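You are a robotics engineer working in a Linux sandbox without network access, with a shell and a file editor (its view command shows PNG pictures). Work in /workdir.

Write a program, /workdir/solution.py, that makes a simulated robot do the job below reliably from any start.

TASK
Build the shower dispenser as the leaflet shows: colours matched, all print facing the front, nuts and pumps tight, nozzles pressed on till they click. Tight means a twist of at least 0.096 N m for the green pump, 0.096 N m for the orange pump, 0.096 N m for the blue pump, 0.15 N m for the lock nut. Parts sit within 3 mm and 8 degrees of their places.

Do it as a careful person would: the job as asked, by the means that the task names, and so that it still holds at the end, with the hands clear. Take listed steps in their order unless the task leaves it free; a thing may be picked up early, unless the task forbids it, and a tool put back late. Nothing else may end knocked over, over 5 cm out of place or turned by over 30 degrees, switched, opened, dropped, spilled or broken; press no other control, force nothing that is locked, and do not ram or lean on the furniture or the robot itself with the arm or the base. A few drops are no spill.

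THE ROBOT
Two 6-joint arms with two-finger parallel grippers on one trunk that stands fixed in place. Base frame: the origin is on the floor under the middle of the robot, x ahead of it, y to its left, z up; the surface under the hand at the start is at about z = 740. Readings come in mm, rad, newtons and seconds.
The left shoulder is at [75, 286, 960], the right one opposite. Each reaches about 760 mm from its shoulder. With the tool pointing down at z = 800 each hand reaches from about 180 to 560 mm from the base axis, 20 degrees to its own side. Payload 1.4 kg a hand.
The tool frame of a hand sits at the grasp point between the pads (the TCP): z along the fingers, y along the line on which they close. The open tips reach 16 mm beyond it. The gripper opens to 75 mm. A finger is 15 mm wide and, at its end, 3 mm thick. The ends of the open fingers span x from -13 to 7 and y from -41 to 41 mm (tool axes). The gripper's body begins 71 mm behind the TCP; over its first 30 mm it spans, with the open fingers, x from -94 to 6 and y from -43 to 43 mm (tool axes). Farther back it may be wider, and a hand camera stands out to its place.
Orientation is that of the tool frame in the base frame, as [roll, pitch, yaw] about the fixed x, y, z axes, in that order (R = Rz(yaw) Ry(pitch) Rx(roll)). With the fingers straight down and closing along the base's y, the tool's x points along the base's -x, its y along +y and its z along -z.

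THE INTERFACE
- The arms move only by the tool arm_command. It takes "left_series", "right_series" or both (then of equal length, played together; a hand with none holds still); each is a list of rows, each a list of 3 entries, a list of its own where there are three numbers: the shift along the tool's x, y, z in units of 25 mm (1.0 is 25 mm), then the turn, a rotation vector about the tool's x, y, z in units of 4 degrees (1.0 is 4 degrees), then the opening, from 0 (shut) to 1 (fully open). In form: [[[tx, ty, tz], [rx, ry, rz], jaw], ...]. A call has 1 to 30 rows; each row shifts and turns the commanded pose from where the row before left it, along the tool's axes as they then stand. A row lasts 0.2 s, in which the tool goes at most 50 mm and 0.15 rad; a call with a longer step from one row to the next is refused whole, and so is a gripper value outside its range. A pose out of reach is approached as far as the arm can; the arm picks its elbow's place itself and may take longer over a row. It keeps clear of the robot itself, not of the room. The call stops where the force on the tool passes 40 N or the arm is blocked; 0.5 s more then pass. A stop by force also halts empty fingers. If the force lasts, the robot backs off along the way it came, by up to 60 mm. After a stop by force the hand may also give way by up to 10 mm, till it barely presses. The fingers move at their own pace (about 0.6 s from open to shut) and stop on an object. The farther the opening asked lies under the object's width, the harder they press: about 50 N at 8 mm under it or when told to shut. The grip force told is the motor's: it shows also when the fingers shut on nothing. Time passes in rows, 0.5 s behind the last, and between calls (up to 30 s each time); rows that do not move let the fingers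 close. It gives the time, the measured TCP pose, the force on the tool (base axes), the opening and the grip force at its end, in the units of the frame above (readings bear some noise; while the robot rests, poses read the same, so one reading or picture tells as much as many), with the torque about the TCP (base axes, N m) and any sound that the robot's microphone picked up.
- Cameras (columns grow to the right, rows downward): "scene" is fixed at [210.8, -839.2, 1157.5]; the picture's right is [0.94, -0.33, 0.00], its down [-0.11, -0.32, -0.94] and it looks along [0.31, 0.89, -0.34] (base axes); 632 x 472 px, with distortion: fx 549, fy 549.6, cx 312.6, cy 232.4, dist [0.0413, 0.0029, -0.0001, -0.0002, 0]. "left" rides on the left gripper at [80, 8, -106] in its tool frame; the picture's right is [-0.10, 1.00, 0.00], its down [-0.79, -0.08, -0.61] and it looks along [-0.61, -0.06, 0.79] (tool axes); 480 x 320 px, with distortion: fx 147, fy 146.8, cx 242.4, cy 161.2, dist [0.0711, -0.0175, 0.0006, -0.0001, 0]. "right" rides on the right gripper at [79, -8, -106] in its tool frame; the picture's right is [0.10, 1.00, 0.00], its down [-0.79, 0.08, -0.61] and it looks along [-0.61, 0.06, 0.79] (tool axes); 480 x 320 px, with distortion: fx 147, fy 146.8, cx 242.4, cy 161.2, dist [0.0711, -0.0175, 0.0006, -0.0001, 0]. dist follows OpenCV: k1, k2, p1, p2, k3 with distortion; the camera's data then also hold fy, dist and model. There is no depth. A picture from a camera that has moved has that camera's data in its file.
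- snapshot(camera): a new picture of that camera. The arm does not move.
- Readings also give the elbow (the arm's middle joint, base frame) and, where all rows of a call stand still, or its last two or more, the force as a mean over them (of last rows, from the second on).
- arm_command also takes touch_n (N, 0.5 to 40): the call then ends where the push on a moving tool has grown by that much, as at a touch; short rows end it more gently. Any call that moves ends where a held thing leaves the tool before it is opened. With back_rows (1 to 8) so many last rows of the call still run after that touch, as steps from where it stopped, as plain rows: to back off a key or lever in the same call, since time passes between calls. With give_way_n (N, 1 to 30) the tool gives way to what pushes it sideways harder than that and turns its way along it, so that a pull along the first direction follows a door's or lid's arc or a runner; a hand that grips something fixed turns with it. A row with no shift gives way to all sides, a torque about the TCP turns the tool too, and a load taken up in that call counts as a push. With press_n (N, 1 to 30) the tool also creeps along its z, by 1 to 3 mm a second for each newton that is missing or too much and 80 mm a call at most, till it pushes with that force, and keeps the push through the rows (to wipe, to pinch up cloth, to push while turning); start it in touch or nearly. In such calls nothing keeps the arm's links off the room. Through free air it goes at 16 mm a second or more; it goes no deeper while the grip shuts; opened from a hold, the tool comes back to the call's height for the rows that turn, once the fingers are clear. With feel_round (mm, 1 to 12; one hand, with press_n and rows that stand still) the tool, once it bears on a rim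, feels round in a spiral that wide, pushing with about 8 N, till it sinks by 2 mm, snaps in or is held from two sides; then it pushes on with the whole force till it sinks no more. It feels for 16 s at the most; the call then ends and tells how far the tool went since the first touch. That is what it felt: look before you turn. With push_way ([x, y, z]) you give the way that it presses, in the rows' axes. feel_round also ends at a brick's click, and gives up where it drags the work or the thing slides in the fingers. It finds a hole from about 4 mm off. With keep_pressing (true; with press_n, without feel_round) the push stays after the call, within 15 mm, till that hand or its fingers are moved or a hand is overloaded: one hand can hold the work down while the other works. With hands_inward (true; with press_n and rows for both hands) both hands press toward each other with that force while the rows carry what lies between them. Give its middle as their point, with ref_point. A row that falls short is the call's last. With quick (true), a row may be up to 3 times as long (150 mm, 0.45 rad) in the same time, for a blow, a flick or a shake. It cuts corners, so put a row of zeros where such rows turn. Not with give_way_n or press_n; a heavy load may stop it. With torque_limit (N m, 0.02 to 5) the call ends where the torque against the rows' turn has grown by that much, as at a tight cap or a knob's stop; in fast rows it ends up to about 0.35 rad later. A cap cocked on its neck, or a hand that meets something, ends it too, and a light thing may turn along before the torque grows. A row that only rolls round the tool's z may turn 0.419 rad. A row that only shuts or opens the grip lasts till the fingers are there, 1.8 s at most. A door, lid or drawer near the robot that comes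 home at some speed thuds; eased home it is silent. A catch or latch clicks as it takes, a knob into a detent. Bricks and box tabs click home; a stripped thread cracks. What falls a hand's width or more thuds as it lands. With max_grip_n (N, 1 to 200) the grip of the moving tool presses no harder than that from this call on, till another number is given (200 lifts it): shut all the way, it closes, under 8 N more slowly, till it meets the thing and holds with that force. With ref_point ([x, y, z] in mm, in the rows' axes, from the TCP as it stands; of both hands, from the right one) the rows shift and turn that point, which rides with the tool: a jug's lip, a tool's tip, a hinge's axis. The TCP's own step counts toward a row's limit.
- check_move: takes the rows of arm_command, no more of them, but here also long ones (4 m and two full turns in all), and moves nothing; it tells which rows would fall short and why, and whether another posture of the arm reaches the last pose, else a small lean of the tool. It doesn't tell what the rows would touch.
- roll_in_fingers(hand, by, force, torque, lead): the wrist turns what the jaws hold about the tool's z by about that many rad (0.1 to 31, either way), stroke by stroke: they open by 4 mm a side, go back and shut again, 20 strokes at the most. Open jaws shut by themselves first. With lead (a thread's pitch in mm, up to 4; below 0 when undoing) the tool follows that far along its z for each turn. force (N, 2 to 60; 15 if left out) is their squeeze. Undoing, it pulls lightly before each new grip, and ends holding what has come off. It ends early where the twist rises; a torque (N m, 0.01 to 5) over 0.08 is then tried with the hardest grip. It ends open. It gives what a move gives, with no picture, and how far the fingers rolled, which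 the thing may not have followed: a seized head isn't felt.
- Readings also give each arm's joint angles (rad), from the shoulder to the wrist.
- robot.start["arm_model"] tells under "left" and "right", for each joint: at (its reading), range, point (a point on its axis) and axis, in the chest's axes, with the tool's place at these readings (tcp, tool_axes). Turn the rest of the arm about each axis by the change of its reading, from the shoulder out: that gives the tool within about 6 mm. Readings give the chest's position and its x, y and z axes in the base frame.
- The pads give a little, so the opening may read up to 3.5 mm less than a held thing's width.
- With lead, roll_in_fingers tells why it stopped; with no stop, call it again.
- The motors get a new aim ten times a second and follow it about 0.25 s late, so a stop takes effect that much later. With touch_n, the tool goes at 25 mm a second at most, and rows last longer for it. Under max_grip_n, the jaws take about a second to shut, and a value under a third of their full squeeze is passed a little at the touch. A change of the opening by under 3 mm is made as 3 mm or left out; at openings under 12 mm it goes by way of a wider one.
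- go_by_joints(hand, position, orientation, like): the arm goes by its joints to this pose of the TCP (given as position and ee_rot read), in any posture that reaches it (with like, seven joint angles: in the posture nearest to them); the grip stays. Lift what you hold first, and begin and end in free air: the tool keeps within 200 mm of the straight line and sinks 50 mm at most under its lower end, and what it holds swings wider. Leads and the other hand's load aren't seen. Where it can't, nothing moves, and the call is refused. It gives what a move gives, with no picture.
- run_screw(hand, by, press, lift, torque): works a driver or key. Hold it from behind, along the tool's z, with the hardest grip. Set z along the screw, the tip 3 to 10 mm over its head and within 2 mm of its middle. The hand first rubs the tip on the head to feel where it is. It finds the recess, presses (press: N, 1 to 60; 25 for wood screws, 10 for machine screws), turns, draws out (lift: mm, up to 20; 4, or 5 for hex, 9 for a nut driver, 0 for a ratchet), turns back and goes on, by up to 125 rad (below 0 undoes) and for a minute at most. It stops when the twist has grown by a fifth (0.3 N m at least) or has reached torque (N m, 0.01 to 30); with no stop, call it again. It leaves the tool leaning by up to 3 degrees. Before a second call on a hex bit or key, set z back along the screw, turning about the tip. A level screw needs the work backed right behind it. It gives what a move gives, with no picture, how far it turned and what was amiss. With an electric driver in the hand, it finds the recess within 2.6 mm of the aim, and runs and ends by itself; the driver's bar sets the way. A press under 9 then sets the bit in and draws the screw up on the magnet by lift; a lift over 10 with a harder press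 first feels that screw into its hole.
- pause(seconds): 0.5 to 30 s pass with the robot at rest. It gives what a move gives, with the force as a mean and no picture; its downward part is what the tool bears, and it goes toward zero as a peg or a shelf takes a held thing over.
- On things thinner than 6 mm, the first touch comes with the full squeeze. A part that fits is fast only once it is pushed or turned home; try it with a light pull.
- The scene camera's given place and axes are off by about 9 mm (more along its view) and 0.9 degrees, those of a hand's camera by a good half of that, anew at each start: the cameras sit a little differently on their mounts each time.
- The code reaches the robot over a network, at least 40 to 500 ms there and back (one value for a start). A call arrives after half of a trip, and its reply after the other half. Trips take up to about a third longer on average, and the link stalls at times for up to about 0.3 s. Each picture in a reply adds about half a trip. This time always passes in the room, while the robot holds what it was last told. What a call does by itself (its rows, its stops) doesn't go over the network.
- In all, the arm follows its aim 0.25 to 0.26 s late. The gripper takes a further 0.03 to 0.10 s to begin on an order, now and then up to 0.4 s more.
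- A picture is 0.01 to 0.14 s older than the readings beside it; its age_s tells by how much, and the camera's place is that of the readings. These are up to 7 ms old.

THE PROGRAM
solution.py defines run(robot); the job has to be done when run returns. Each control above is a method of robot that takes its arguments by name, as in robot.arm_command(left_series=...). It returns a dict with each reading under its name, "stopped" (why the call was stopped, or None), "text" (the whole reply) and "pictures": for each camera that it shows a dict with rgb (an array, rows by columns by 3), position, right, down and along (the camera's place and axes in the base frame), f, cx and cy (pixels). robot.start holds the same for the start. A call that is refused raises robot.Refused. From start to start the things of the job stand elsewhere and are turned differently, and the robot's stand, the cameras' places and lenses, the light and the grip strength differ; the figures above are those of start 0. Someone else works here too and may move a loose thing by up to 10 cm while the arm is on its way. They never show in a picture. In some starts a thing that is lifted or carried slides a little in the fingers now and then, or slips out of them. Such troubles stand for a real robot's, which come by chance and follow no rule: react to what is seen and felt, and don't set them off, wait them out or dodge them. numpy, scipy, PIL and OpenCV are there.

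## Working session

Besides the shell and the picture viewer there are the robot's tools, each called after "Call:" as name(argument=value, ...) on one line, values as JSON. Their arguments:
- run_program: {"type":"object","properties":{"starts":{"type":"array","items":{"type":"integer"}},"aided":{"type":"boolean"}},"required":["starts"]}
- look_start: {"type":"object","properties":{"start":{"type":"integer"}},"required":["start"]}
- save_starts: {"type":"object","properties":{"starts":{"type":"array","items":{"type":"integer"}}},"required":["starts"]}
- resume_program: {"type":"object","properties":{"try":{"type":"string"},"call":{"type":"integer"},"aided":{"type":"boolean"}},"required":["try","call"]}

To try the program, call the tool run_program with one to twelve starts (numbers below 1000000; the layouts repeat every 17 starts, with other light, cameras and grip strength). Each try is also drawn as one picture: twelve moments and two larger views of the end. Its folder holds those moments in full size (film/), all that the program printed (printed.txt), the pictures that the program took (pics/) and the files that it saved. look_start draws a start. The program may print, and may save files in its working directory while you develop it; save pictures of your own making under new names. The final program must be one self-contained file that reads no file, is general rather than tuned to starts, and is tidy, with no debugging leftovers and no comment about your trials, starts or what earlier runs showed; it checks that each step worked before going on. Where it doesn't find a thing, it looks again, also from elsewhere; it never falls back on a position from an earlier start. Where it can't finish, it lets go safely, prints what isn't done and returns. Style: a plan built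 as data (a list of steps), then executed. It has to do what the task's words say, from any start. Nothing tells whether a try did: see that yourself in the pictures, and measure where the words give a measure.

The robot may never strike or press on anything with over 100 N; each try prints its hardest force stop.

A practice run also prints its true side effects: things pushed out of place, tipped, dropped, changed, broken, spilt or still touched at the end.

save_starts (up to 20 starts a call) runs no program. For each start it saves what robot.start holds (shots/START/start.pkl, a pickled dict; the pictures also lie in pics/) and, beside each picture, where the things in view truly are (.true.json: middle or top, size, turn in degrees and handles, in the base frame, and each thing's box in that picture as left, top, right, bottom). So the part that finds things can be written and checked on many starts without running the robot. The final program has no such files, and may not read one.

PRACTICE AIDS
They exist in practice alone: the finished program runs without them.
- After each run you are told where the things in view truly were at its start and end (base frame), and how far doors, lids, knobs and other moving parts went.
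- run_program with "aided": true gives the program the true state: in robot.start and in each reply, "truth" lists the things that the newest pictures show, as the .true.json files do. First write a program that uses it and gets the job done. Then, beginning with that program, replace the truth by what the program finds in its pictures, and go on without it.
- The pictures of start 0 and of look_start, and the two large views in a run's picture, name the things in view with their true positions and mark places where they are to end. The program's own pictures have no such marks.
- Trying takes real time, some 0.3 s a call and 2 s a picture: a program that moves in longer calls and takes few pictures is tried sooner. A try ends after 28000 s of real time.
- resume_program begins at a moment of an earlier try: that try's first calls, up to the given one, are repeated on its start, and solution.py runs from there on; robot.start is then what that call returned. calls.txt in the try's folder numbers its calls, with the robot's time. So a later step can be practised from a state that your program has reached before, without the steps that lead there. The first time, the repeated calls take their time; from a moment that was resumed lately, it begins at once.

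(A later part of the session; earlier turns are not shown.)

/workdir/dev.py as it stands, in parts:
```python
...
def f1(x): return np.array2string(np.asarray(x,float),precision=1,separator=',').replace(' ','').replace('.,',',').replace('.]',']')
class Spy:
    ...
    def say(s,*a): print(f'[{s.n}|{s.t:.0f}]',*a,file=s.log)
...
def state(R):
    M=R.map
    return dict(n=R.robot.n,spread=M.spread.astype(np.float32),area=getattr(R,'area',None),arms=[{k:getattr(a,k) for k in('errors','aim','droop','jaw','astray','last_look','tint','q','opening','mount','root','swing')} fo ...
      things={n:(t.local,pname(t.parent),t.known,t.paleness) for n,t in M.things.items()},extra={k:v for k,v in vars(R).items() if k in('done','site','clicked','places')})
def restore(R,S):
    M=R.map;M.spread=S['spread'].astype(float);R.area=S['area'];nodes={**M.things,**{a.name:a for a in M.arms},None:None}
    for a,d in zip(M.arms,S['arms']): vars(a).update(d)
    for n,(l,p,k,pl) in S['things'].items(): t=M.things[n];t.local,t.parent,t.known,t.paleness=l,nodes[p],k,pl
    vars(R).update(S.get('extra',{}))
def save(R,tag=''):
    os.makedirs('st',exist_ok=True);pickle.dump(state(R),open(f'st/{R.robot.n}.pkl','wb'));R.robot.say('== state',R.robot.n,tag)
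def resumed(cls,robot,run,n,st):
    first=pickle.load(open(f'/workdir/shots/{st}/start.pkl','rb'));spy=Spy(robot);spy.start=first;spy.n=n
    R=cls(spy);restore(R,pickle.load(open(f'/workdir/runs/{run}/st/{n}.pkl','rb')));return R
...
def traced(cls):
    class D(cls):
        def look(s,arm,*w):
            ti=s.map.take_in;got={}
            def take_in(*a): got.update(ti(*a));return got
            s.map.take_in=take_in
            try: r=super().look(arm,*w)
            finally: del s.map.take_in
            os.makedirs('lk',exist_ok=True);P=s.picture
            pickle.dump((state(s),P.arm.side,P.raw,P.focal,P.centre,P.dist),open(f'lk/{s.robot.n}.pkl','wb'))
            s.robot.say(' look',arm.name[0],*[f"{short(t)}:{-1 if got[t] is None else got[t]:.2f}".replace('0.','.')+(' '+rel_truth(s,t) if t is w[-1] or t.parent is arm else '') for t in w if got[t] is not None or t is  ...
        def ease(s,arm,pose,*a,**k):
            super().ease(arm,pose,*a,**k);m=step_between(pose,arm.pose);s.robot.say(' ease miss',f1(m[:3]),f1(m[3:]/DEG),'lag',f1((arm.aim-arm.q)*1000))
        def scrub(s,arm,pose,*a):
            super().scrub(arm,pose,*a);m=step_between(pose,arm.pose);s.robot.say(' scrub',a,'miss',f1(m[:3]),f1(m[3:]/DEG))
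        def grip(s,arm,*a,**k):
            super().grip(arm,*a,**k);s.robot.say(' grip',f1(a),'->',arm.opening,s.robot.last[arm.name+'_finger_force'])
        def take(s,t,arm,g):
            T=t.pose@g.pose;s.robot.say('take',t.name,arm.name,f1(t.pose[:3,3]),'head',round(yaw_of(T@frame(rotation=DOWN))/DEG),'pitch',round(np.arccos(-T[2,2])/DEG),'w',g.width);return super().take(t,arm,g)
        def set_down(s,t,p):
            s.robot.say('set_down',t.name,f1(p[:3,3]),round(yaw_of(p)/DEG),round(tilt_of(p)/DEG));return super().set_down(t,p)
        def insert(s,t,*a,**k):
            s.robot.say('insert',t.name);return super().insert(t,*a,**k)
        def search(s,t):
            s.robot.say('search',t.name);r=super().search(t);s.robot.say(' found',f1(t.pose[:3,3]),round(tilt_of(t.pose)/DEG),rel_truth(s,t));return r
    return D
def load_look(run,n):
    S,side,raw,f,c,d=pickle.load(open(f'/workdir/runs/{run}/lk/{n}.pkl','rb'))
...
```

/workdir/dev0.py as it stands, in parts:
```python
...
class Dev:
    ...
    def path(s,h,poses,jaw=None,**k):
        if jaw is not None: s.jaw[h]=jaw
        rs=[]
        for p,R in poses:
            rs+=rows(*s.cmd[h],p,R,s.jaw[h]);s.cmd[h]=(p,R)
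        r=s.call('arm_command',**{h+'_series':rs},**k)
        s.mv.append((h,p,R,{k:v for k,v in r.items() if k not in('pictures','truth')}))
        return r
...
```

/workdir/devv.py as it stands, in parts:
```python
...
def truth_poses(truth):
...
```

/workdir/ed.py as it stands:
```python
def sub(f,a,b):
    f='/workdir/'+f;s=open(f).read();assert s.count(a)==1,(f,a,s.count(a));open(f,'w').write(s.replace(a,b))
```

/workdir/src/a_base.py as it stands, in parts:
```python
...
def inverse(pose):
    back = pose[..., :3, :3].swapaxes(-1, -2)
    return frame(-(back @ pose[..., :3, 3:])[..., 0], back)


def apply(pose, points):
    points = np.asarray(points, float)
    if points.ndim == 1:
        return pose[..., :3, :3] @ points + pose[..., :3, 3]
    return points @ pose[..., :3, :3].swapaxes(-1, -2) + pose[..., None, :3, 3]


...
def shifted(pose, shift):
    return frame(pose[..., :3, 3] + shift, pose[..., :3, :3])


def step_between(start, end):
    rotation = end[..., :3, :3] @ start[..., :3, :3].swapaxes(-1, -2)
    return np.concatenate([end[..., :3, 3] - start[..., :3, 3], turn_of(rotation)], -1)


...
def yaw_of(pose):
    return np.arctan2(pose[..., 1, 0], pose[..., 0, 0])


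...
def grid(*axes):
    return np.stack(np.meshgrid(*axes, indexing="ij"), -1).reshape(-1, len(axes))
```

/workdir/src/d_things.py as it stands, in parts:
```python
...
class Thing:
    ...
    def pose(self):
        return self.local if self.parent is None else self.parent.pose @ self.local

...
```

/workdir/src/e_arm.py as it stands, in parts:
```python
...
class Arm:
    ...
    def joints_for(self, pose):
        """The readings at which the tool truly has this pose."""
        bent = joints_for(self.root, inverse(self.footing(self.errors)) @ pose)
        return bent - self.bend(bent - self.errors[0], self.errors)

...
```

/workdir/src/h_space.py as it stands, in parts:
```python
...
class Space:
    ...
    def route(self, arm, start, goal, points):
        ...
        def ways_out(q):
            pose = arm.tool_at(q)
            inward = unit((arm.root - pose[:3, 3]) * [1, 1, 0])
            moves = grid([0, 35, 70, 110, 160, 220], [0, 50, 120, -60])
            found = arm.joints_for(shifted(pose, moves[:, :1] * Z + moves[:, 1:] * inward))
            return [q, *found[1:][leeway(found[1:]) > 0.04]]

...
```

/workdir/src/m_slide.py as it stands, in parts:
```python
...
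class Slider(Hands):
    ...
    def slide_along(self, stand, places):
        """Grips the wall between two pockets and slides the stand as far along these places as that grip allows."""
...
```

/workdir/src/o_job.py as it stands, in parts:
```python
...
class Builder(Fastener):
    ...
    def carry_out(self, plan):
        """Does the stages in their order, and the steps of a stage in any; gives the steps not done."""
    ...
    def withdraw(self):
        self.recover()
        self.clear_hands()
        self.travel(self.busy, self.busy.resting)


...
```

```bash
cd /workdir; cat src/n_screw.py src/o_job.py dry.py lay.py
```

```text
# ---------------------------------------------------------------- screwing and pressing

Thread = namedtuple("Thread", "width height newtons twist turns")
Winding = namedtuple("Winding", "arm pitch heading arc")
STROKE_GAP, STROKE_PACE = 3.0, 22.0     # mm on each side, and degrees for each row
IDLE_TWIST = 0.08                       # N m that the wrist's own friction may show


def grasps_round(axis, width, headings, pitch):
    return axis @ np.array([grasp.pose for grasp in pinches((0, 0, 0), width, headings, [pitch])])


class Fastener(Slider):
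    """Turns nuts and pumps tight, stroke by stroke, and presses nozzles on."""

    def winding(self, axis, width):
        """The arm, lean and first heading that allow the longest clockwise stroke about an axis."""
        space, headings, choices = self.space(), np.arange(0, -360, -7.5), []
        for arm, pitch in itertools.product(self.arms, (0, 10, 20, 30, 40)):
            tools = grasps_round(axis, width, headings, pitch)
            q = arm.joints_for(tools)
            free = (leeway(q) > 0.07) & (leeway(arm.joints_for(shifted(tools, HOVER * Z))) > 0.03)
            free[free] = space.arm_room(arm, q[free], hand_skin(arm.side, round(width + 2 * STROKE_GAP))) >= 1
            runs = np.array([np.argmin(np.r_[np.roll(free, -k), False]) for k in range(len(free))])
            choices.append(Winding(arm, pitch, headings[runs.argmax()], 7.5 * (runs.max() - 1)))
        best = max(choices, key=lambda choice: choice.arc - 1.5 * choice.pitch + 25 * (choice.arm is self.busy))
        if best.arc < 45:
            raise Trouble("no hand can turn there")
        return best

    def stroke(self, axis, thread, winding, back, arc):
        """Opens, turns back by so much, grips and turns on; the fingers slip before the thread takes harm.

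        Gives the twist in N m at the stroke's end."""
        arm, pitch, heading, _ = winding
        returning = np.linspace(back, 0, 2 + int(back / STROKE_PACE))
        turning = np.r_[np.linspace(0, arc - 10, 2 + int(arc / STROKE_PACE)), arc - 3, arc]
        aims, jaws = [arm.aim], []
        for turns, down, jaw in ((returning, 0, (thread.width + 2 * STROKE_GAP) / 75), (turning, 2, 0.0)):
            path = arm.joints_for(grasps_round(axis, thread.width, heading - turns, pitch))
            lead = self.lead(arm, path[1:], push(-down * Z)) + FRICTION * np.tanh(np.diff(path, axis=0) / 0.0005)
            aims += [aims[-1], *(path[1:] + lead)]
            jaws += [jaw] * len(path)
        arm.jaw = 0.0
        self.send(arm, aims[1:], jaws, quick=True, max_grip_n=thread.newtons)
        if abs(arm.opening - thread.width) > 3:
            raise Trouble("the fingers lost the thing that they were to turn")
        return (STIFFNESS[5] * (arm.q - arm.aim)[5] + arm.wrench[5]) / 2 - IDLE_TWIST

    def screw_down(self, thing, host, seat, thread):
        """Turns a part that sits on its thread until the twist shows twice that it is tight."""
        axis = seat @ frame(thread.height * Z)
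        winding = self.winding(host.pose @ axis, thread.width)
        arm = winding.arm
        first = grasps_round(axis, thread.width, [winding.heading], winding.pitch)[0]
        arm.jaw = (thread.width + 2 * TAKING_GAP) / 75
        self.travel(arm, arm.joints_for(shifted(host.pose @ first, HOVER * Z)))
        self.check_work(arm)
        self.glide(arm, shifted(host.pose @ first, (HOVER - 10) * Z))
        self.ease(arm, host.pose @ first, speed=50)
        arc, turned, firm = 0, 0, 0
        while firm < 2 and turned < 360 * (thread.turns + 2.5):
            back, arc = arc, 45 if firm else winding.arc
            firm = firm + 1 if self.stroke(host.pose @ axis, thread, winding, back, arc) > thread.twist else 0
            turned += arc
        self.let_go(arm, thing, host.pose @ seat, SEATED, host)
        if firm < 2:
            raise Trouble(f"the {thing.name} did not come tight")

    def press_on(self, thing):
        """Presses the held part down, harder and harder, until it clicks."""
        arm, self.clicked = thing.parent, False
        path, force = np.tile(arm.q, (4, 1)), 0
        for newtons in (16, 24, 31, 38, 45):
            self.follow(arm, path, self.lead(arm, path, np.outer(np.linspace(force, newtons, 5)[1:], push(-Z))))
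            force = newtons
            if self.clicked:
                return
        self.relax(arm)
        self.glide(arm, shifted(arm.pose, 25 * Z))
        raise Trouble(f"the {thing.name} did not click")


# ---------------------------------------------------------------- the job

# A part goes to one of its seats in its host's frame. On the way down it passes rims at these heights over
# the seat, and stops at its entry, from where it is screwed or pressed home.
Step = namedtuple("Step", "action part host seats rims entry thread peek", defaults=(None, None, (), 0.0, None, 0.0))
NUT_THREAD = Thread(width=21.4, height=4.0, newtons=200, twist=0.15, turns=6.2)
PUMP_THREAD = Thread(width=31.8, height=101.0, newtons=21, twist=0.096, turns=2.0)
TRIES = 4


def seats_at(x, y, z, yaws=(0,)):
    return frame((x, y, z)) @ spun(Z, yaws)


PLAN = [
    [Step("slide_stand", "stand")],
    [Step("set_in", f"{colour} flask", "stand", seats_at(x, ROW, FLOOR), (POCKET_TOP - FLOOR,))
     for colour, x in POCKETS.items()],
    [Step("set_in", f"{colour} nameplate", "stand", seats_at(x, SLOT_ROW, FLOOR), (SLOT_TOP - FLOOR,))
     for colour, x in POCKETS.items()],
    [Step("set_in", "bar", "stand", seats_at(0, ROW, POST_TOP, (0, 180)), (22.0,), peek=55.0)],
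    [Step("screw_on", f"{which} nut", "stand", seats_at(x, ROW, POST_TOP + 6, ALL_ROUND), (11.8,), 7.5, NUT_THREAD)
     for which, x in zip(("first", "second"), POSTS)],
    [Step("screw_on", f"{colour} pump", f"{colour} flask", seats_at(0, 0, 18.6, ALL_ROUND), (111.4, 13.4), 6.2, PUMP_THREAD)
     for colour in COLOURS],
    [Step("click_on", f"{colour} nozzle", f"{colour} pump", seats_at(0, 0, 124), (10.0,), 5.8) for colour in COLOURS],
]


class Builder(Fastener):
    """Carries out the plan, and tidies up after a step that went wrong."""

    def bring(self, step):
        """Fetches the step's part and lowers it past its rims; gives the part, its host and its seat."""
        thing, host = self.things[step.part], self.things[step.host]
        entries = shifted(step.seats, step.entry * Z)
        choice = self.fetch(thing, lambda: host.pose @ entries)
        entry, rims = entries[choice], np.array(step.rims) - step.entry
        self.approach(thing, host, frame(-step.peek * Y) @ entry, rims[0] + 16)
        for rim in rims:
            self.insert(thing, host, entry, rim)
        return thing, host, step.seats[choice]

    def leave_seated(self, thing, host, seat, spread=SEATED):
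        arm = thing.parent
        self.let_go(arm, thing, host.pose @ seat, spread, host)
        self.check_seated(arm, thing, seat)

    def check_seated(self, arm, thing, seat):
        """Looks whether a part sits in its place."""
        self.map.loosen(thing, SEATED * [1, 1, 3, 1, 1, 1])
        self.look_at_work(arm, thing)
        miss = step_between(seat, thing.local)
        if not self.fits[thing] or norm(miss[:3]) > 2.8 or norm(miss[3:]) > 6 * DEG:
            raise Trouble(f"the {thing.name} is not seen in its place")

    def set_in(self, step):
        thing, host, seat = self.bring(step)
        self.push_home(thing, host, seat)
        self.leave_seated(thing, host, seat)

    def screw_on(self, step):
        thing, host = self.things[step.part], self.things[step.host]
        if thing.parent is not host:
            self.bring(step)
            self.let_go(thing.parent, thing, host.pose @ shifted(step.seats[0], step.entry * Z), SEATED, host)
        self.screw_down(thing, host, step.seats[0], step.thread)
        self.check_seated(self.busy, thing, step.seats[0])

    def click_on(self, step):
        thing, host, seat = self.bring(step)
        self.press_on(thing)
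        self.leave_seated(thing, host, seat, SEATED * [1, 1, 1, 1, 1, 5])

    def recover(self):
        """Gets the hands into a known state."""
        for arm in self.arms:
            if arm.astray:
                self.rebase(arm)

    def clear_hands(self, but=None):
        for arm in self.arms:
            load = self.held(arm)
            if load and load.name != but:
                self.put_aside(load)

    def carry_out(self, plan):
        """Does the stages in their order, and the steps of a stage in any; gives the steps not done."""
        left = [step for stage in plan for step in stage]
        for stage in plan:
            queue = [(step, 1) for step in stage]
            while queue:
                step, attempt = queue.pop(0)
                try:
                    self.recover()
                    self.clear_hands(but=step.part)
                    getattr(self, step.action)(step)
                    left = [other for other in left if other is not step]
                except Trouble as trouble:
                    print(f"{step.part}, attempt {attempt}: {trouble}")
                    if attempt == TRIES:
                        return left
                    queue.insert(0 if attempt % 2 else len(queue), (step, attempt + 1))
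        return left

    def withdraw(self):
        self.recover()
        self.clear_hands()
        self.travel(self.busy, self.busy.resting)


def run(robot):
    builder = Builder(robot)
    builder.survey()
    left = builder.carry_out(PLAN)
    builder.withdraw()
    print("Not done: " + ", ".join(step.part for step in left) if left else "The dispenser is built.")
# kinematic dry run of the whole job on the true layouts
from lay import *
class Dry(Builder):
    t=0;looks=0;log=None;hits=None;width=0
    def call(s,c,**a): s.t+=.75;return None
    def look(s,arm,*w): s.t+=.4;s.looks+=1;s.fits={t:1 for t in s.things.values()};return True
    def follow(s,arm,path,lead):
        path=np.array(path);n=len(path);s.t+=.75+.2*n
        if leeway(path).min()<0: s.log.append(f'LIMIT{leeway(path).min():.2f}')
        if s.check:
            pts=s.skin(arm)[::3];qs=np.vstack([arm.q,path]);qs=np.vstack([qs[1:],(qs[1:]+qs[:-1])/2]);W=apply(arm.tool_at(qs),pts).reshape(-1,3);nh=len(hand_skin(arm.side,30))//3
            hand=np.tile(np.arange(len(pts))<nh-30,len(qs))
            for th in s.map.known():
                if th.parent is arm: continue
                m=(norm(W-th.middle)<th.kind.radius)&(hand|s.moving)
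                if m.any() and (d:=depth_in(th.kind,apply(inverse(th.pose),W[m])))>.3: s.log.append(f'HIT {short(th)} {d:.0f}')
        arm.q=arm.aim=path[-1]
    moving=False;check=False
    def drive(s,*a,**k): s.moving=True;super().drive(*a,**k);s.moving=False
    def ease(s,arm,pose,*a,**k):
        if pose[2,3]<arm.pose[2,3]-1 and (l:=s.held(arm)) and hasattr(s,'floor'): pose=shifted(pose,Z*max(0,s.floor-(pose@l.local)[2,3]))
        super().ease(arm,pose,*a,**k)
    def insert(s,t,h,seat,d): s.floor=(h.pose@seat)[2,3];super().insert(t,h,seat,d)
    def relax(s,arm): s.t+=1.1
    def grip(s,arm,o,n=200): arm.jaw=o/75;arm.opening=o if o else s.width;s.t+=1.2
    def close_on(s,t,arm,g):
        s.width=g.width;s.floor=TABLE;T=t.pose@g.pose;s.log.append(f"{short(t)}:{arm.name[0].upper()}{round(np.arccos(-T[2,2])/DEG)}")
        arm.opening=min(g.width+16,75);return super().close_on(t,arm,g)
    def set_down(s,t,p): s.log.append('park');s.floor=p[2,3];super().set_down(t,p)
    def slide_along(s,st,pl): s.ghosts+=list(pose_at(pl[::3]));super().slide_along(st,pl);s.log.append(f'>{f1(st.pose[:2,3].round())}{yaw_of(st.pose)/DEG:.0f}')
    def winding(s,a,w): r=super().winding(a,w);s.log.append(f'w{r.arm.name[0].upper()}{r.pitch}/{r.arc:.0f}');s.turned=0;r.arm.opening=w+16;return r
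    def stroke(s,axis,th,w,back,arc):
        s.turned+=arc;s.t+=2.4+.2*(back+arc)/22;w.arm.opening=th.width;w.arm.q=w.arm.aim=w.arm.joints_for(grasps_round(axis,th.width,[w.heading-arc],w.pitch)[0]);return s.turned>360*th.turns
    def press_on(s,t): s.t+=3
def dry(st,check=False,edit=None,stages=None):
    R=world(st,Dry);R.log=[];R.ghosts=[];R.check=check;t0=time.time()
    for a in R.arms: a.q=a.aim=a.resting;a.astray=False
    if edit: edit(R)
    im0=R
    left=R.carry_out(PLAN[:stages])
    print(st,f'{R.t:.0f}s {R.looks}pics cpu{time.time()-t0:.0f}',*R.log,'LEFT' if left else '',*[s.part for s in left[:1]],flush=True);return R
if __name__=='__main__':
    sts=eval(sys.argv[1]);stages=int(sys.argv[2]);ims=[]
    for st in sts:
        R=dry(st,len(sys.argv)>3,stages=stages);ims.append(draw(R,R.ghosts))
    mont(ims,4,labels=list(sts))
from dev import *
def world(st,cls=Builder):
    R=cls(type('Rb',(),dict(start=pickle.load(open(f'/workdir/shots/{st}/start.pkl','rb')))));T=all_truth(st);M=R.map
    for n,p in T.items():
        if n in M.things: M.put(M.things[n],p,RESTING/10)
    B=T['bar'][:3,3]*[1,1,0]+TABLE*Z;yaw=spun(Z,-90)
    for n,o in(('cradle',(0,0,0)),('holder',(75,280,0)),('rack',(230,-270,0)),('leaflet',(350,0,0))): M.put(M.things[n],frame(B+o)@yaw,RESTING/10)
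    pl=np.array([t.middle[:2] for t in M.known()]);R.area=np.array([pl.min(0),pl.max(0)])
    return R
COL=dict(steel=(160,160,160),black=(30,30,30),wood=(60,110,170),white=(230,230,230),green=(0,170,0),orange=(0,120,255),blue=(255,80,0))
def draw(R,ghosts=(),s=.3):
    im=np.full((int(660*s),int(1150*s),3),(170,210,225),np.uint8);px=lambda p:np.c_[(575-p[:,1])*s,(810-p[:,0])*s].round().astype(np.int32)
    for t in sorted(R.map.known(),key=lambda t:t.middle[2]):
        for so in t.kind.solids: cv2.fillConvexPoly(im,cv2.convexHull(px(apply(t.pose,so.corners))),COL[so.paint])
    for g in ghosts: cv2.polylines(im,[px(apply(g,np.array([[-120,-44,0],[120,-44,0],[120,44,0],[0,60,0],[-120,44,0]])))],True,(0,0,255))
    im[:,-1]=im[-1]=0
    return im
if __name__=='__main__':
    mont([draw(world(k)) for k in range(17)],4,labels=range(17))
```

```bash
cd /workdir; cat > /tmp/e.py <<'E'
from ed import sub
sub('src/h_space.py','''            moves = grid([0, 35, 70, 110, 160, 220], [0, 50, 120, -60])
            found = arm.joints_for(shifted(pose, moves[:, :1] * Z + moves[:, 1:] * inward))
''','''            sideways = np.array([0 * X, 50 * inward, 120 * inward, -60 * inward, -90 * X])
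            found = arm.joints_for(shifted(pose, np.vstack([sideways + rise * Z for rise in (0, 35, 70, 110, 160, 220)])))
''')
E
PYTHONPATH=. python3 /tmp/e.py; time python3 dry.py "[0,3,9,10,16]" 7 c; cat devv.py | head -50; cat solution.py
```

```text
0 812s 95pics cpu17 bnoz:R20 park stand:R10 >[510,-28]-128 stand:R10 >[440,-56]-90 gfla:L25 ofla:L35 bfla:L35 gnam:L50 onam:L45 bnam:L45 bar:R10 fnut:R30 wL10/218 snut:R10 wR0/232 gpum:R30 wR20/150 opum:R30 wR10/218 bpum:R30 wR0/232 gnoz:R40 onoz:R40 bnoz:R20 park bnoz:R10 
3 835s 99pics cpu16 fnut:R10 park stand:R10 >[510,-98]-133 stand:R10 >[440,-112]-90 gfla:L25 ofla:L15 park ofla:R25 bfla:R25 gnam:L50 onam:L45 bnam:L45 bar:R10 fnut:R20 wR10/158 snut:R10 wR0/232 gpum:R30 wR10/218 opum:R30 wR0/232 bpum:R30 wR0/232 gnoz:R20 onoz:R10 park onoz:R20 bnoz:R50 
9 778s 89pics cpu13 bnoz:R20 park stand:R30 >[440,70]-90 gfla:L25 ofla:L15 bfla:L25 gnam:L50 onam:L45 bnam:L45 bar:L10 fnut:L10 wL0/232 snut:R20 wR10/218 gpum:R50 wL0/225 opum:R40 wL10/225 bpum:R30 wR20/150 gnoz:L40 onoz:R30 bnoz:R30 
10 745s 85pics cpu12 stand:R20 >[426,-42]-90 gfla:L25 ofla:L25 bfla:L35 gnam:L50 onam:L45 bnam:L45 bar:R10 fnut:R20 wL0/232 snut:R10 wR0/225 gpum:R30 wL10/225 opum:R30 wR10/218 bpum:R30 wR0/232 gnoz:R30 onoz:R10 bnoz:R50 
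16 770s 89pics cpu13 stand:R10 >[412,-42]-90 gfla:L15 ofla:L35 bfla:L25 gnam:L50 onam:L45 bnam:L45 bar:R10 fnut:L20 wL0/232 snut:R10 wR0/225 gpum:R30 wL10/225 opum:R30 wR0/232 bpum:R30 wR0/232 gnoz:R40 onoz:R20 bnoz:R0 park bnoz:R10 
from lib import *
def load_run(run):
    L=pickle.load(open(f'runs/{run}/log.pkl','rb'));st=int(run.split('start')[1])
    S=pickle.load(open(f'shots/{st%17}/start.pkl','rb'))
    if st>=17:
        for h in('left','right'):
            j=json.load(open(f'runs/{run}/pics/000_{h}.json'));d=dict(S['pictures'][h]);d['rgb']=cv2.imread(f'runs/{run}/pics/000_{h}.png')[...,::-1]
            S['pictures'][h]=d
    return S,L
def truth_poses(truth):
    out={};nuts=['first nut','second nut']
    for t in truth:
        T=frame([*t['centre'][:2],t['foot_top_z'][0]],about(Z,t['yaw']*DEG));n=t['name'].replace('dispenser ','').replace('lock ','')
        if 'nozzle' in n: T=T@frame([0,11.5,0])
        if n=='nut':
            if not nuts: continue
            n=nuts.pop(0)
        out[n]=T
    return out
def all_truth(st):
    T={}
    for c in ('scene','left','right'):
        for t in json.load(open(f'/workdir/shots/{st%17}/pics/000_{c}.true.json'))['things']: T[(t['name'],tuple(t['centre']))]=t
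    return truth_poses(T.values())
def overlay(M,P,things=None,sc=2,hand=True,crop=None):
    im=cv2.resize(P.raw[...,::-1],None,fx=sc,fy=sc,interpolation=cv2.INTER_CUBIC)
    def dots(u,c):
        for x,y in ((u[P.shows(u,1)]+.5)*sc-.5).round().astype(int): im[y,x]=c
    for t in things or M.known():
        e=M.edge_points(P,t);dots(P.pixels(apply(t.pose,e[0])),(255,0,255))
    if hand:
        a,b,_=P.hand.lines(apply(inverse(P.tool),P.pose[:3,3]));pts=(a[:,None]+(b-a)[:,None]*np.linspace(0,1,25)[:,None]).reshape(-1,3)
        pts=pts[pts[:,2]>-90];dots(P.pixels(apply(P.tool,pts)),(0,255,255))
    if crop: im=im[crop[1]*sc:crop[3]*sc,crop[0]*sc:crop[2]*sc]
    return im
def errors(M,T,show=True):
    names=[n for n in T if n in M.things and M.things[n].known]
    T=dict(T)
    if 'first nut' in names:
        nuts=[T['first nut'],T['second nut']]
        for n in('first nut','second nut'):
            if M.things[n].known: T[n]=min(nuts,key=lambda p:norm(p[:3,3]-M.things[n].pose[:3,3]))
    A=np.array([M.things[n].pose[:2,3] for n in names]);B=np.array([T[n][:2,3] for n in names]);ok=norm(A-B)<35
    a,b=A-A[ok].mean(0),B-B[ok].mean(0);an=np.arctan2((a[ok,0]*b[ok,1]-a[ok,1]*b[ok,0]).sum(),(a*b)[ok].sum());e=a@about(Z,an)[:2,:2].T-b
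    out={}
    for n,x in zip(names,e):
        y=wrap(yaw_of(M.things[n].pose)+an-yaw_of(T[n]))/DEG;k=M.things[n].kind
        per=90 if 'flask' in n else 180 if n=='bar' or 'plate' in n else 360
        out[n]=(norm(x),0 if k.round else (y+per/2)%per-per/2,M.things[n].pose[2,3]-T[n][2,3])
    if show: print(' gauge',A[ok].mean(0)-B[ok].mean(0),round(an/DEG,2),' '.join(f"{n[0]}{n.split()[-1][:3]}:{v[0]:.1f}/{v[1]:.0f}" for n,v in out.items()),'MISSING',[n for n,t in M.things.items() if not t.known])
import sys; sys.path.insert(0,'/workdir')
from dev import *
def run(robot):
    R=resumed(traced(Fitter),robot,'013_start16',33,16);say=R.robot.say;T=R.things;stand=T['stand']
    def rep(s):
        J=load_torques(arm.root,np.tile(arm.q,(6,1)),np.eye(6),apply(chain(arm.root,arm.q)[0],PAD));w=np.linalg.solve(J.T,STIFFNESS*(arm.aim-arm.q))
        R.look(arm,stand);t=[x for x in R.robot.truth if 'stand' in x['name']][0]
        say(s,'wrench',w.round(2),arm.wrench,'open',arm.opening,'true',t['centre'],t['yaw'],t['tilt'],t['foot_top_z'],'est',f1(stand.middle),f1(turn_of(stand.pose@spun(Z,93))/DEG))
    try:
        arm=R.arms[1];g=pinches((31,3,9),14,[90],[10])[0];arm.jaw=30/75
        R.travel(arm,arm.joints_for(shifted(stand.pose@g.pose,45*Z)));R.look(arm,stand)
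        R.ease(arm,stand.pose@g.pose);R.grip(arm,0);rep('gripped');R.map.put(stand,stand.pose,IN_HAND,arm);save(R)
        P=arm.pose
        for h in (15,30,45,60,75):
            q=arm.joints_for(P);path=np.tile(q,(5,1))
            R.follow(arm,path,R.lead(arm,path,push(Z*h/5,np.cross(stand.pose[:3,:3]@[-.031,0,0],Z*h/5)))+np.outer([1.2,-1,.8,-.6,0],FRICTION));R.map.loosen(stand,IN_HAND*2);rep(h/5)
            if arm.pose[2,3]>P[2,3]+15: break
    except Exception: traceback.print_exc()
real	1m10.427s
user	1m10.223s
sys	0m0.180s
```

```bash
cd /workdir; cat > /tmp/e.py <<'E'
from ed import sub
sub('dev.py','''    return D
''','''        def slide_along(s,t,p):
            s.robot.say('slide',f1(p[0]*[1,1,1/DEG]),'->',f1(p[-1]*[1,1,1/DEG]));super().slide_along(t,p);T=truth_poses(s.robot.truth or[]).get('stand')
            s.robot.say(' slid est',f1(t.pose[:2,3]),round(yaw_of(t.pose)/DEG),'true',*(() if T is None else (f1(T[:3,3]),round(yaw_of(T)/DEG))));save(s,'slid')
        def longest_hold(s,t,p):
            r=super().longest_hold(t,p);s.robot.say(' hold',r[0].name,r[2],'of',len(p),'to',f1(p[r[2]-1][:2,3]),round(yaw_of(p[r[2]-1])/DEG));return r
        def winding(s,*a):
            r=super().winding(*a);s.robot.say(' winding',r.arm.name,*r[1:]);return r
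        def stroke(s,ax,th,w,b,arc):
            r=super().stroke(ax,th,w,b,arc);a=w.arm;m=apply(inverse(ax),apply(a.pose,PAD));s.robot.say(f' stroke {arc:.0f} twist {r:.3f} lag {STIFFNESS[5]*(a.q-a.aim)[5]:.2f} tq {a.wrench[5]:.2f} open {a.opening} pad',f1(m));return r
        def scrub(s,arm,pose,*a):
            super().scrub(arm,pose,*a);m=step_between(pose,arm.pose);s.robot.say(' scrub',a,'miss',f1(m[:3]),f1(m[3:]/DEG))
        def survey(s):
            super().survey();s.robot.say('unknown',[n for n,t in s.things.items() if not t.known]);save(s,'survey')
    for name in {st.action for stage in PLAN for st in stage}:
        def f(s,step,name=name):
            s.robot.say('STEP',step.part)
            try: getattr(cls,name)(s,step)
            except Trouble as e:
                s.robot.say('TROUBLE',step.part,e,[f'{x.name}' for x in traceback.extract_tb(e.__traceback__)][1:]);save(s,'trouble')
                s.troubles=getattr(s,'troubles',0)+1
                if s.troubles>=MAXT[0]: raise KeyboardInterrupt
                raise
            s.done=getattr(s,'done',[])+[step.part];save(s,'done '+step.part)
        setattr(D,name,f)
    return D
MAXT=[4]
def full(robot,resume=None,maxt=4,stages=None):
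    MAXT[0]=maxt
    R=resumed(traced(Builder),robot,*resume) if resume else traced(Builder)(Spy(robot))
    try:
        if not resume: R.survey()
        done=getattr(R,'done',[])
        left=R.carry_out([[s for s in stage if s.part not in done] for stage in PLAN[:stages]]);R.withdraw();print('left',len(left))
    except KeyboardInterrupt: print('gave up')
    except Exception: traceback.print_exc(file=R.robot.log);print('crash')
    R.robot.say('END cpu',time.process_time(),'pics',R.robot.npic)
''')
sub('dev.py',"""        def scrub(s,arm,pose,*a):
            super().scrub(arm,pose,*a);m=step_between(pose,arm.pose);s.robot.say(' scrub',a,'miss',f1(m[:3]),f1(m[3:]/DEG))
        def grip""","        def grip")
sub('dev.py',"extra={k:v for k,v in vars(R).items() if k in('done','site','clicked','places')})","extra={k:v for k,v in vars(R).items() if k in('done','clicked')},busy=R.arms.index(R.busy))")
sub('dev.py',"    vars(R).update(S.get('extra',{}))","    vars(R).update(S.get('extra',{}));R.busy=R.arms[S.get('busy',0)]")
E
PYTHONPATH=. python3 /tmp/e.py; cat > solution.py <<'E'
import sys; sys.path.insert(0,'/workdir')
from dev import *
def run(robot): full(robot)
E
python3 -c "import dev"
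```

```text
(no output)
```

Call:
run_program(starts=[1,16,0,13,8,15], aided=true)

```text
start 1: the program ran to its end; ended at 1159 s after 545 calls; force stops 0; side effects: none; picture: runs/022_start1/film.png
truly, at the start (base frame, mm): dispenser stand middle [417.0, -165.0, 806.0], turned -76.0 degrees; green flask middle [554.0, -209.0, 805.0], turned 7.0 degrees; green nameplate middle [350.0, 55.0, 758.0], turned -90.0 degrees; orange flask middle [240.0, 94.0, 805.0], turned 19.0 degrees; orange nameplate middle [350.0, 205.0, 758.0], turned -90.0 degrees; blue flask middle [527.0, 4.0, 805.0], turned -170.0 degrees; blue nameplate middle [350.0, 130.0, 758.0], turned -90.0 degrees; lock bar middle [275.0, -150.0, 753.0], turned -90.0 degrees; green pump middle [505.0, -475.0, 817.0], turned -90.0 degrees; green nozzle middle [304.0, -366.0, 749.0], turned -94.0 degrees; orange pump middle [505.0, -365.0, 817.0], turned -90.0 degrees; orange nozzle middle [387.0, -435.0, 749.0], turned -98.0 degrees; blue pump middle [505.0, -420.0, 817.0], turned -90.0 degrees; blue nozzle middle [384.0, -343.0, 749.0], turned -86.0 degrees; lock nut middle [283.0, -305.0, 748.0], turned -117.0 degrees; lock nut middle [230.0, -377.0, 748.0], turned -113.0 degrees
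truly, at the end (base frame, mm): dispenser stand middle [416.0, -164.0, 806.0], turned -75.0 degrees; green flask middle [407.0, -102.0, 811.0], turned -75.0 degrees; green nameplate middle [368.0, -113.0, 760.0], turned -75.0 degrees; orange flask middle [423.0, -162.0, 811.0], turned -75.0 degrees; orange nameplate middle [384.0, -173.0, 760.0], turned -75.0 degrees; blue flask middle [439.0, -222.0, 811.0], turned -75.0 degrees; blue nameplate middle [401.0, -233.0, 760.0], turned -75.0 degrees; lock bar middle [423.0, -162.0, 856.0], turned -75.0 degrees; green pump middle [407.0, -102.0, 831.0], turned -43.0 degrees; green nozzle middle [396.0, -106.0, 898.0], turned -73.0 degrees; orange pump middle [423.0, -162.0, 831.0], turned -59.0 degrees; orange nozzle middle [412.0, -165.0, 898.0], turned -74.0 degrees; blue pump middle [439.0, -222.0, 831.0], turned -63.0 degrees; blue nozzle middle [428.0, -225.0, 898.0], turned -73.0 degrees; lock nut middle [451.0, -265.0, 867.0], turned -176.0 degrees; lock nut middle [396.0, -60.0, 867.0], turned 38.0 degrees
bar, attempt 1: the bar did not go all the way down
bar, attempt 2: the bar did not go all the way down
green pump, attempt 1: the right arm was stopped: stopped in row 19 (right hand): the held thing left the tool; the commanded pose is now the measured one
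left 0

start 16: the program ran to its end; ended at 200 s after 103 calls; force stops 0; side effects: none; picture: runs/022_start16/film.png
truly, at the start (base frame, mm): dispenser stand middle [371.0, -42.0, 806.0], turned -93.0 degrees; green flask middle [240.0, 227.0, 805.0], turned -165.0 degrees; green nameplate middle [350.0, 155.0, 758.0], turned -90.0 degrees; orange flask middle [549.0, 60.0, 805.0], turned 164.0 degrees; orange nameplate middle [350.0, 305.0, 758.0], turned -90.0 degrees; blue flask middle [452.0, 330.0, 805.0], turned -28.0 degrees; blue nameplate middle [350.0, 230.0, 758.0], turned -90.0 degrees; lock bar middle [275.0, -50.0, 753.0], turned -90.0 degrees; green pump middle [505.0, -375.0, 817.0], turned -90.0 degrees; green nozzle middle [438.0, -222.0, 749.0], turned -97.0 degrees; orange pump middle [505.0, -265.0, 817.0], turned -90.0 degrees; orange nozzle middle [314.0, -314.0, 749.0], turned -55.0 degrees; blue pump middle [505.0, -320.0, 817.0], turned -90.0 degrees; blue nozzle middle [522.0, -179.0, 749.0], turned 88.0 degrees; lock nut middle [236.0, -226.0, 748.0], turned -110.0 degrees; lock nut middle [319.0, -231.0, 748.0], turned -125.0 degrees
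truly, at the end (base frame, mm): dispenser stand middle [405.0, -51.0, 806.0], turned -89.0 degrees; green flask middle [411.0, 12.0, 811.0], turned -89.0 degrees; green nameplate middle [350.0, 155.0, 758.0], turned -90.0 degrees; orange flask middle [413.0, -51.0, 811.0], turned -90.0 degrees; orange nameplate middle [350.0, 305.0, 758.0], turned -90.0 degrees; blue nameplate middle [350.0, 230.0, 758.0], turned -90.0 degrees; lock bar middle [275.0, -50.0, 753.0], turned -90.0 degrees; green pump middle [505.0, -375.0, 817.0], turned -90.0 degrees; green nozzle middle [438.0, -222.0, 749.0], turned -97.0 degrees; orange pump middle [505.0, -265.0, 817.0], turned -90.0 degrees; orange nozzle middle [314.0, -314.0, 749.0], turned -55.0 degrees; blue pump middle [505.0, -320.0, 817.0], turned -90.0 degrees; blue nozzle middle [522.0, -179.0, 749.0], turned 88.0 degrees; lock nut middle [236.0, -226.0, 748.0], turned -110.0 degrees; lock nut middle [319.0, -231.0, 748.0], turned -125.0 degrees; leaflet middle [748.0, 44.0, 873.0], turned -89.0 degrees
blue flask, attempt 1: the left arm was stopped: stopped in row 6 (left hand): the held thing left the tool; the commanded pose is now the measured one
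blue flask, attempt 2: the blue flask is not seen in the fingers
blue flask, attempt 3: the blue flask is not seen in the fingers
gave up

start 0: the program ran to its end; ended at 1281 s after 630 calls; force stops 0; side effects: hk nozzle green is still touched; picture: runs/022_start0/film.png
truly, at the start (base frame, mm): dispenser stand middle [494.0, -27.0, 806.0], turned 118.0 degrees; green flask middle [272.0, 368.0, 805.0], turned -168.0 degrees; green nameplate middle [400.0, 155.0, 758.0], turned -90.0 degrees; orange flask middle [558.0, 228.0, 805.0], turned 85.0 degrees; orange nameplate middle [400.0, 305.0, 758.0], turned -90.0 degrees; blue flask middle [300.0, 276.0, 805.0], turned 62.0 degrees; blue nameplate middle [400.0, 230.0, 758.0], turned -90.0 degrees; lock bar middle [325.0, -50.0, 753.0], turned -90.0 degrees; green pump middle [555.0, -375.0, 817.0], turned -90.0 degrees; green nozzle middle [463.0, -318.0, 749.0], turned -90.0 degrees; orange pump middle [555.0, -265.0, 817.0], turned -90.0 degrees; orange nozzle middle [473.0, -382.0, 749.0], turned -128.0 degrees; blue pump middle [555.0, -320.0, 817.0], turned -90.0 degrees; blue nozzle middle [485.0, -191.0, 749.0], turned 54.0 degrees; lock nut middle [354.0, -227.0, 748.0], turned -84.0 degrees; lock nut middle [405.0, -246.0, 748.0], turned -120.0 degrees
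truly, at the end (base frame, mm): dispenser stand middle [427.0, -134.0, 807.0], turned -61.0 degrees; green flask middle [405.0, -76.0, 812.0], turned 28.0 degrees; green nameplate middle [368.0, -96.0, 768.0], turned -62.0 degrees; orange flask middle [435.0, -130.0, 812.0], turned -62.0 degrees; orange nameplate middle [397.0, -151.0, 763.0], turned -61.0 degrees; blue flask middle [464.0, -184.0, 812.0], turned -62.0 degrees; blue nameplate middle [427.0, -205.0, 763.0], turned -61.0 degrees; lock bar middle [436.0, -129.0, 858.0], turned -62.0 degrees; green pump middle [406.0, -76.0, 832.0], turned 61.0 degrees; green nozzle middle [231.0, -467.0, 1001.0], turned -126.0 degrees; orange pump middle [435.0, -130.0, 832.0], turned -108.0 degrees; orange nozzle middle [473.0, -382.0, 749.0], turned -128.0 degrees; blue pump middle [465.0, -184.0, 832.0], turned -106.0 degrees; blue nozzle middle [378.0, -306.0, 749.0], turned 90.0 degrees; lock nut middle [487.0, -222.0, 869.0], turned -118.0 degrees; lock nut middle [386.0, -36.0, 869.0], turned -68.0 degrees
green nameplate, attempt 1: the green nameplate did not go in
green nozzle, attempt 1: the right arm was stopped: stopped in row 4 (right hand): the arm was blocked; the commanded pose is now the measured one
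green nozzle, attempt 2: the right arm was stopped: stopped in row 4 (right hand): the arm was blocked; the commanded pose is now the measured one
orange nozzle, attempt 1: the right arm was stopped: stopped in row 16 (right hand): the arm was blocked; the commanded pose is now the measured one
orange nozzle, attempt 2: the right arm was stopped: stopped in row 10 (right hand): the arm was blocked; the commanded pose is now the measured one
blue nozzle, attempt 1: the right arm was stopped: stopped in row 10 (right hand): the arm was blocked; the commanded pose is now the measured one
blue nozzle, attempt 2: the right arm was stopped: stopped in row 10 (right hand): the arm was blocked; the commanded pose is now the measured one
gave up

start 13: the program ran to its end; ended at 690 s after 371 calls; force stops 0; side effects: hk plate blue is still touched; picture: runs/022_start13/film.png
truly, at the start (base frame, mm): dispenser stand middle [469.0, -44.0, 806.0], turned 90.0 degrees; green flask middle [404.0, 150.0, 805.0], turned -48.0 degrees; green nameplate middle [300.0, 105.0, 758.0], turned -90.0 degrees; orange flask middle [232.0, 195.0, 805.0], turned 136.0 degrees; orange nameplate middle [300.0, 255.0, 758.0], turned -90.0 degrees; blue flask middle [335.0, -192.0, 805.0], turned -111.0 degrees; blue nameplate middle [300.0, 180.0, 758.0], turned -90.0 degrees; lock bar middle [225.0, -100.0, 753.0], turned -90.0 degrees; green pump middle [455.0, -425.0, 817.0], turned -90.0 degrees; green nozzle middle [345.0, -365.0, 749.0], turned -62.0 degrees; orange pump middle [455.0, -315.0, 817.0], turned -90.0 degrees; orange nozzle middle [256.0, -459.0, 749.0], turned -94.0 degrees; blue pump middle [455.0, -370.0, 817.0], turned -90.0 degrees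; blue nozzle middle [394.0, -259.0, 749.0], turned -57.0 degrees; lock nut middle [292.0, -312.0, 748.0], turned 132.0 degrees; lock nut middle [229.0, -271.0, 748.0], turned -122.0 degrees
truly, at the end (base frame, mm): dispenser stand middle [463.0, -31.0, 806.0], turned -89.0 degrees; green flask middle [470.0, 31.0, 811.0], turned -89.0 degrees; green nameplate middle [429.0, 30.0, 760.0], turned -89.0 degrees; orange flask middle [472.0, -31.0, 811.0], turned -89.0 degrees; orange nameplate middle [360.0, 7.0, 754.0], turned 150.0 degrees; blue flask middle [471.0, -93.0, 811.0], turned -89.0 degrees; blue nameplate middle [428.0, -91.0, 777.0], turned -89.0 degrees; lock bar middle [225.0, -100.0, 753.0], turned -90.0 degrees; green pump middle [455.0, -425.0, 817.0], turned -90.0 degrees; green nozzle middle [345.0, -365.0, 749.0], turned -62.0 degrees; orange pump middle [455.0, -315.0, 817.0], turned -90.0 degrees; orange nozzle middle [256.0, -459.0, 749.0], turned -94.0 degrees; blue pump middle [455.0, -370.0, 817.0], turned -90.0 degrees; blue nozzle middle [394.0, -259.0, 749.0], turned -57.0 degrees; lock nut middle [292.0, -312.0, 748.0], turned 132.0 degrees; lock nut middle [229.0, -271.0, 748.0], turned -122.0 degrees
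stand, attempt 1: the left arm was stopped: stopped in row 18 (left hand): the held thing left the tool; the commanded pose is now the measured one
orange nameplate, attempt 1: the orange nameplate did not go in
orange nameplate, attempt 2: the orange nameplate did not go in
gave up

start 8: the program ran to its end; ended at 361 s after 205 calls; force stops 0; side effects: none; picture: runs/022_start8/film.png
truly, at the start (base frame, mm): dispenser stand middle [574.0, 77.0, 806.0], turned 62.0 degrees; green flask middle [750.0, 353.0, 805.0], turned 162.0 degrees; green nameplate middle [450.0, 255.0, 758.0], turned -90.0 degrees; orange flask middle [333.0, 388.0, 805.0], turned -90.0 degrees; orange nameplate middle [450.0, 405.0, 758.0], turned -90.0 degrees; blue flask middle [594.0, 324.0, 805.0], turned 173.0 degrees; blue nameplate middle [450.0, 330.0, 758.0], turned -90.0 degrees; lock bar middle [375.0, 50.0, 753.0], turned -90.0 degrees; green pump middle [605.0, -275.0, 817.0], turned -90.0 degrees; green nozzle middle [450.0, -206.0, 749.0], turned -20.0 degrees; orange pump middle [605.0, -165.0, 817.0], turned -90.0 degrees; orange nozzle middle [511.0, -282.0, 749.0], turned -94.0 degrees; blue pump middle [605.0, -220.0, 817.0], turned -90.0 degrees; blue nozzle middle [438.0, -102.0, 749.0], turned -86.0 degrees; lock nut middle [447.0, -42.0, 748.0], turned -59.0 degrees; lock nut middle [338.0, -185.0, 748.0], turned -2.0 degrees
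truly, at the end (base frame, mm): dispenser stand middle [503.0, 82.0, 806.0], turned -85.0 degrees; green flask middle [505.0, 145.0, 811.0], turned 6.0 degrees; green nameplate middle [464.0, 141.0, 765.0], turned -86.0 degrees; orange flask middle [510.0, 83.0, 811.0], turned -85.0 degrees; orange nameplate middle [450.0, 405.0, 758.0], turned -90.0 degrees; blue flask middle [516.0, 22.0, 811.0], turned 5.0 degrees; blue nameplate middle [450.0, 330.0, 758.0], turned -90.0 degrees; lock bar middle [375.0, 50.0, 753.0], turned -90.0 degrees; green pump middle [605.0, -275.0, 817.0], turned -90.0 degrees; green nozzle middle [450.0, -206.0, 749.0], turned -20.0 degrees; orange pump middle [605.0, -165.0, 817.0], turned -90.0 degrees; orange nozzle middle [511.0, -282.0, 749.0], turned -94.0 degrees; blue pump middle [605.0, -220.0, 817.0], turned -90.0 degrees; blue nozzle middle [438.0, -102.0, 749.0], turned -86.0 degrees; lock nut middle [361.0, -127.0, 748.0], turned -113.0 degrees; lock nut middle [338.0, -185.0, 748.0], turned -2.0 degrees
green nameplate, attempt 1: the left arm was stopped: stopped in row 8 (left hand): the held thing left the tool; the commanded pose is now the measured one
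green nameplate, attempt 2: the green nameplate is not seen in the fingers
orange nameplate, attempt 1: the green nameplate is not seen in the fingers
orange nameplate, attempt 2: the green nameplate is not seen in the fingers
blue nameplate, attempt 1: the green nameplate is not seen in the fingers
blue nameplate, attempt 2: the green nameplate is not seen in the fingers
green nameplate, attempt 3: the green nameplate is not seen in the fingers
gave up

start 15: the program ran to its end; ended at 55 s after 33 calls; force stops 0; side effects: none; picture: runs/022_start15/film.png
truly, at the start (base frame, mm): dispenser stand middle [503.0, -16.0, 806.0], turned -87.0 degrees; green flask middle [277.0, 215.0, 782.0], turned 146.0 degrees; green nameplate middle [300.0, 83.0, 758.0], turned -90.0 degrees; orange flask middle [373.0, 123.0, 805.0], turned 75.0 degrees; orange nameplate middle [302.0, 254.0, 758.0], turned -90.0 degrees; blue flask middle [354.0, -172.0, 805.0], turned 13.0 degrees; blue nameplate middle [302.0, 154.0, 758.0], turned -90.0 degrees; lock bar middle [225.0, -100.0, 753.0], turned -90.0 degrees; green pump middle [455.0, -425.0, 817.0], turned -90.0 degrees; green nozzle middle [346.0, -382.0, 749.0], turned -71.0 degrees; orange pump middle [455.0, -315.0, 817.0], turned -90.0 degrees; orange nozzle middle [280.0, -465.0, 749.0], turned -106.0 degrees; blue pump middle [455.0, -370.0, 817.0], turned -90.0 degrees; blue nozzle middle [319.0, -238.0, 749.0], turned -63.0 degrees; lock nut middle [283.0, -286.0, 748.0], turned -98.0 degrees; lock nut middle [244.0, -416.0, 748.0], turned 82.0 degrees
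truly, at the end (base frame, mm): dispenser stand middle [503.0, -16.0, 806.0], turned -87.0 degrees; green flask middle [277.0, 215.0, 782.0], turned 146.0 degrees; green nameplate middle [300.0, 83.0, 758.0], turned -90.0 degrees; orange flask middle [373.0, 123.0, 805.0], turned 75.0 degrees; orange nameplate middle [302.0, 254.0, 758.0], turned -90.0 degrees; blue flask middle [354.0, -172.0, 805.0], turned 13.0 degrees; blue nameplate middle [302.0, 154.0, 758.0], turned -90.0 degrees; lock bar middle [225.0, -100.0, 753.0], turned -90.0 degrees; green pump middle [455.0, -425.0, 817.0], turned -90.0 degrees; green nozzle middle [346.0, -382.0, 749.0], turned -71.0 degrees; orange pump middle [455.0, -315.0, 817.0], turned -90.0 degrees; orange nozzle middle [280.0, -465.0, 749.0], turned -106.0 degrees; blue pump middle [455.0, -370.0, 817.0], turned -90.0 degrees; blue nozzle middle [319.0, -238.0, 749.0], turned -63.0 degrees; lock nut middle [283.0, -286.0, 748.0], turned -98.0 degrees; lock nut middle [244.0, -416.0, 748.0], turned 82.0 degrees
green flask, attempt 1: no grasp takes the green flask to its place
green flask, attempt 2: no grasp takes the green flask to its place
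orange flask, attempt 1: no grasp takes the orange flask to its place
gave up
```

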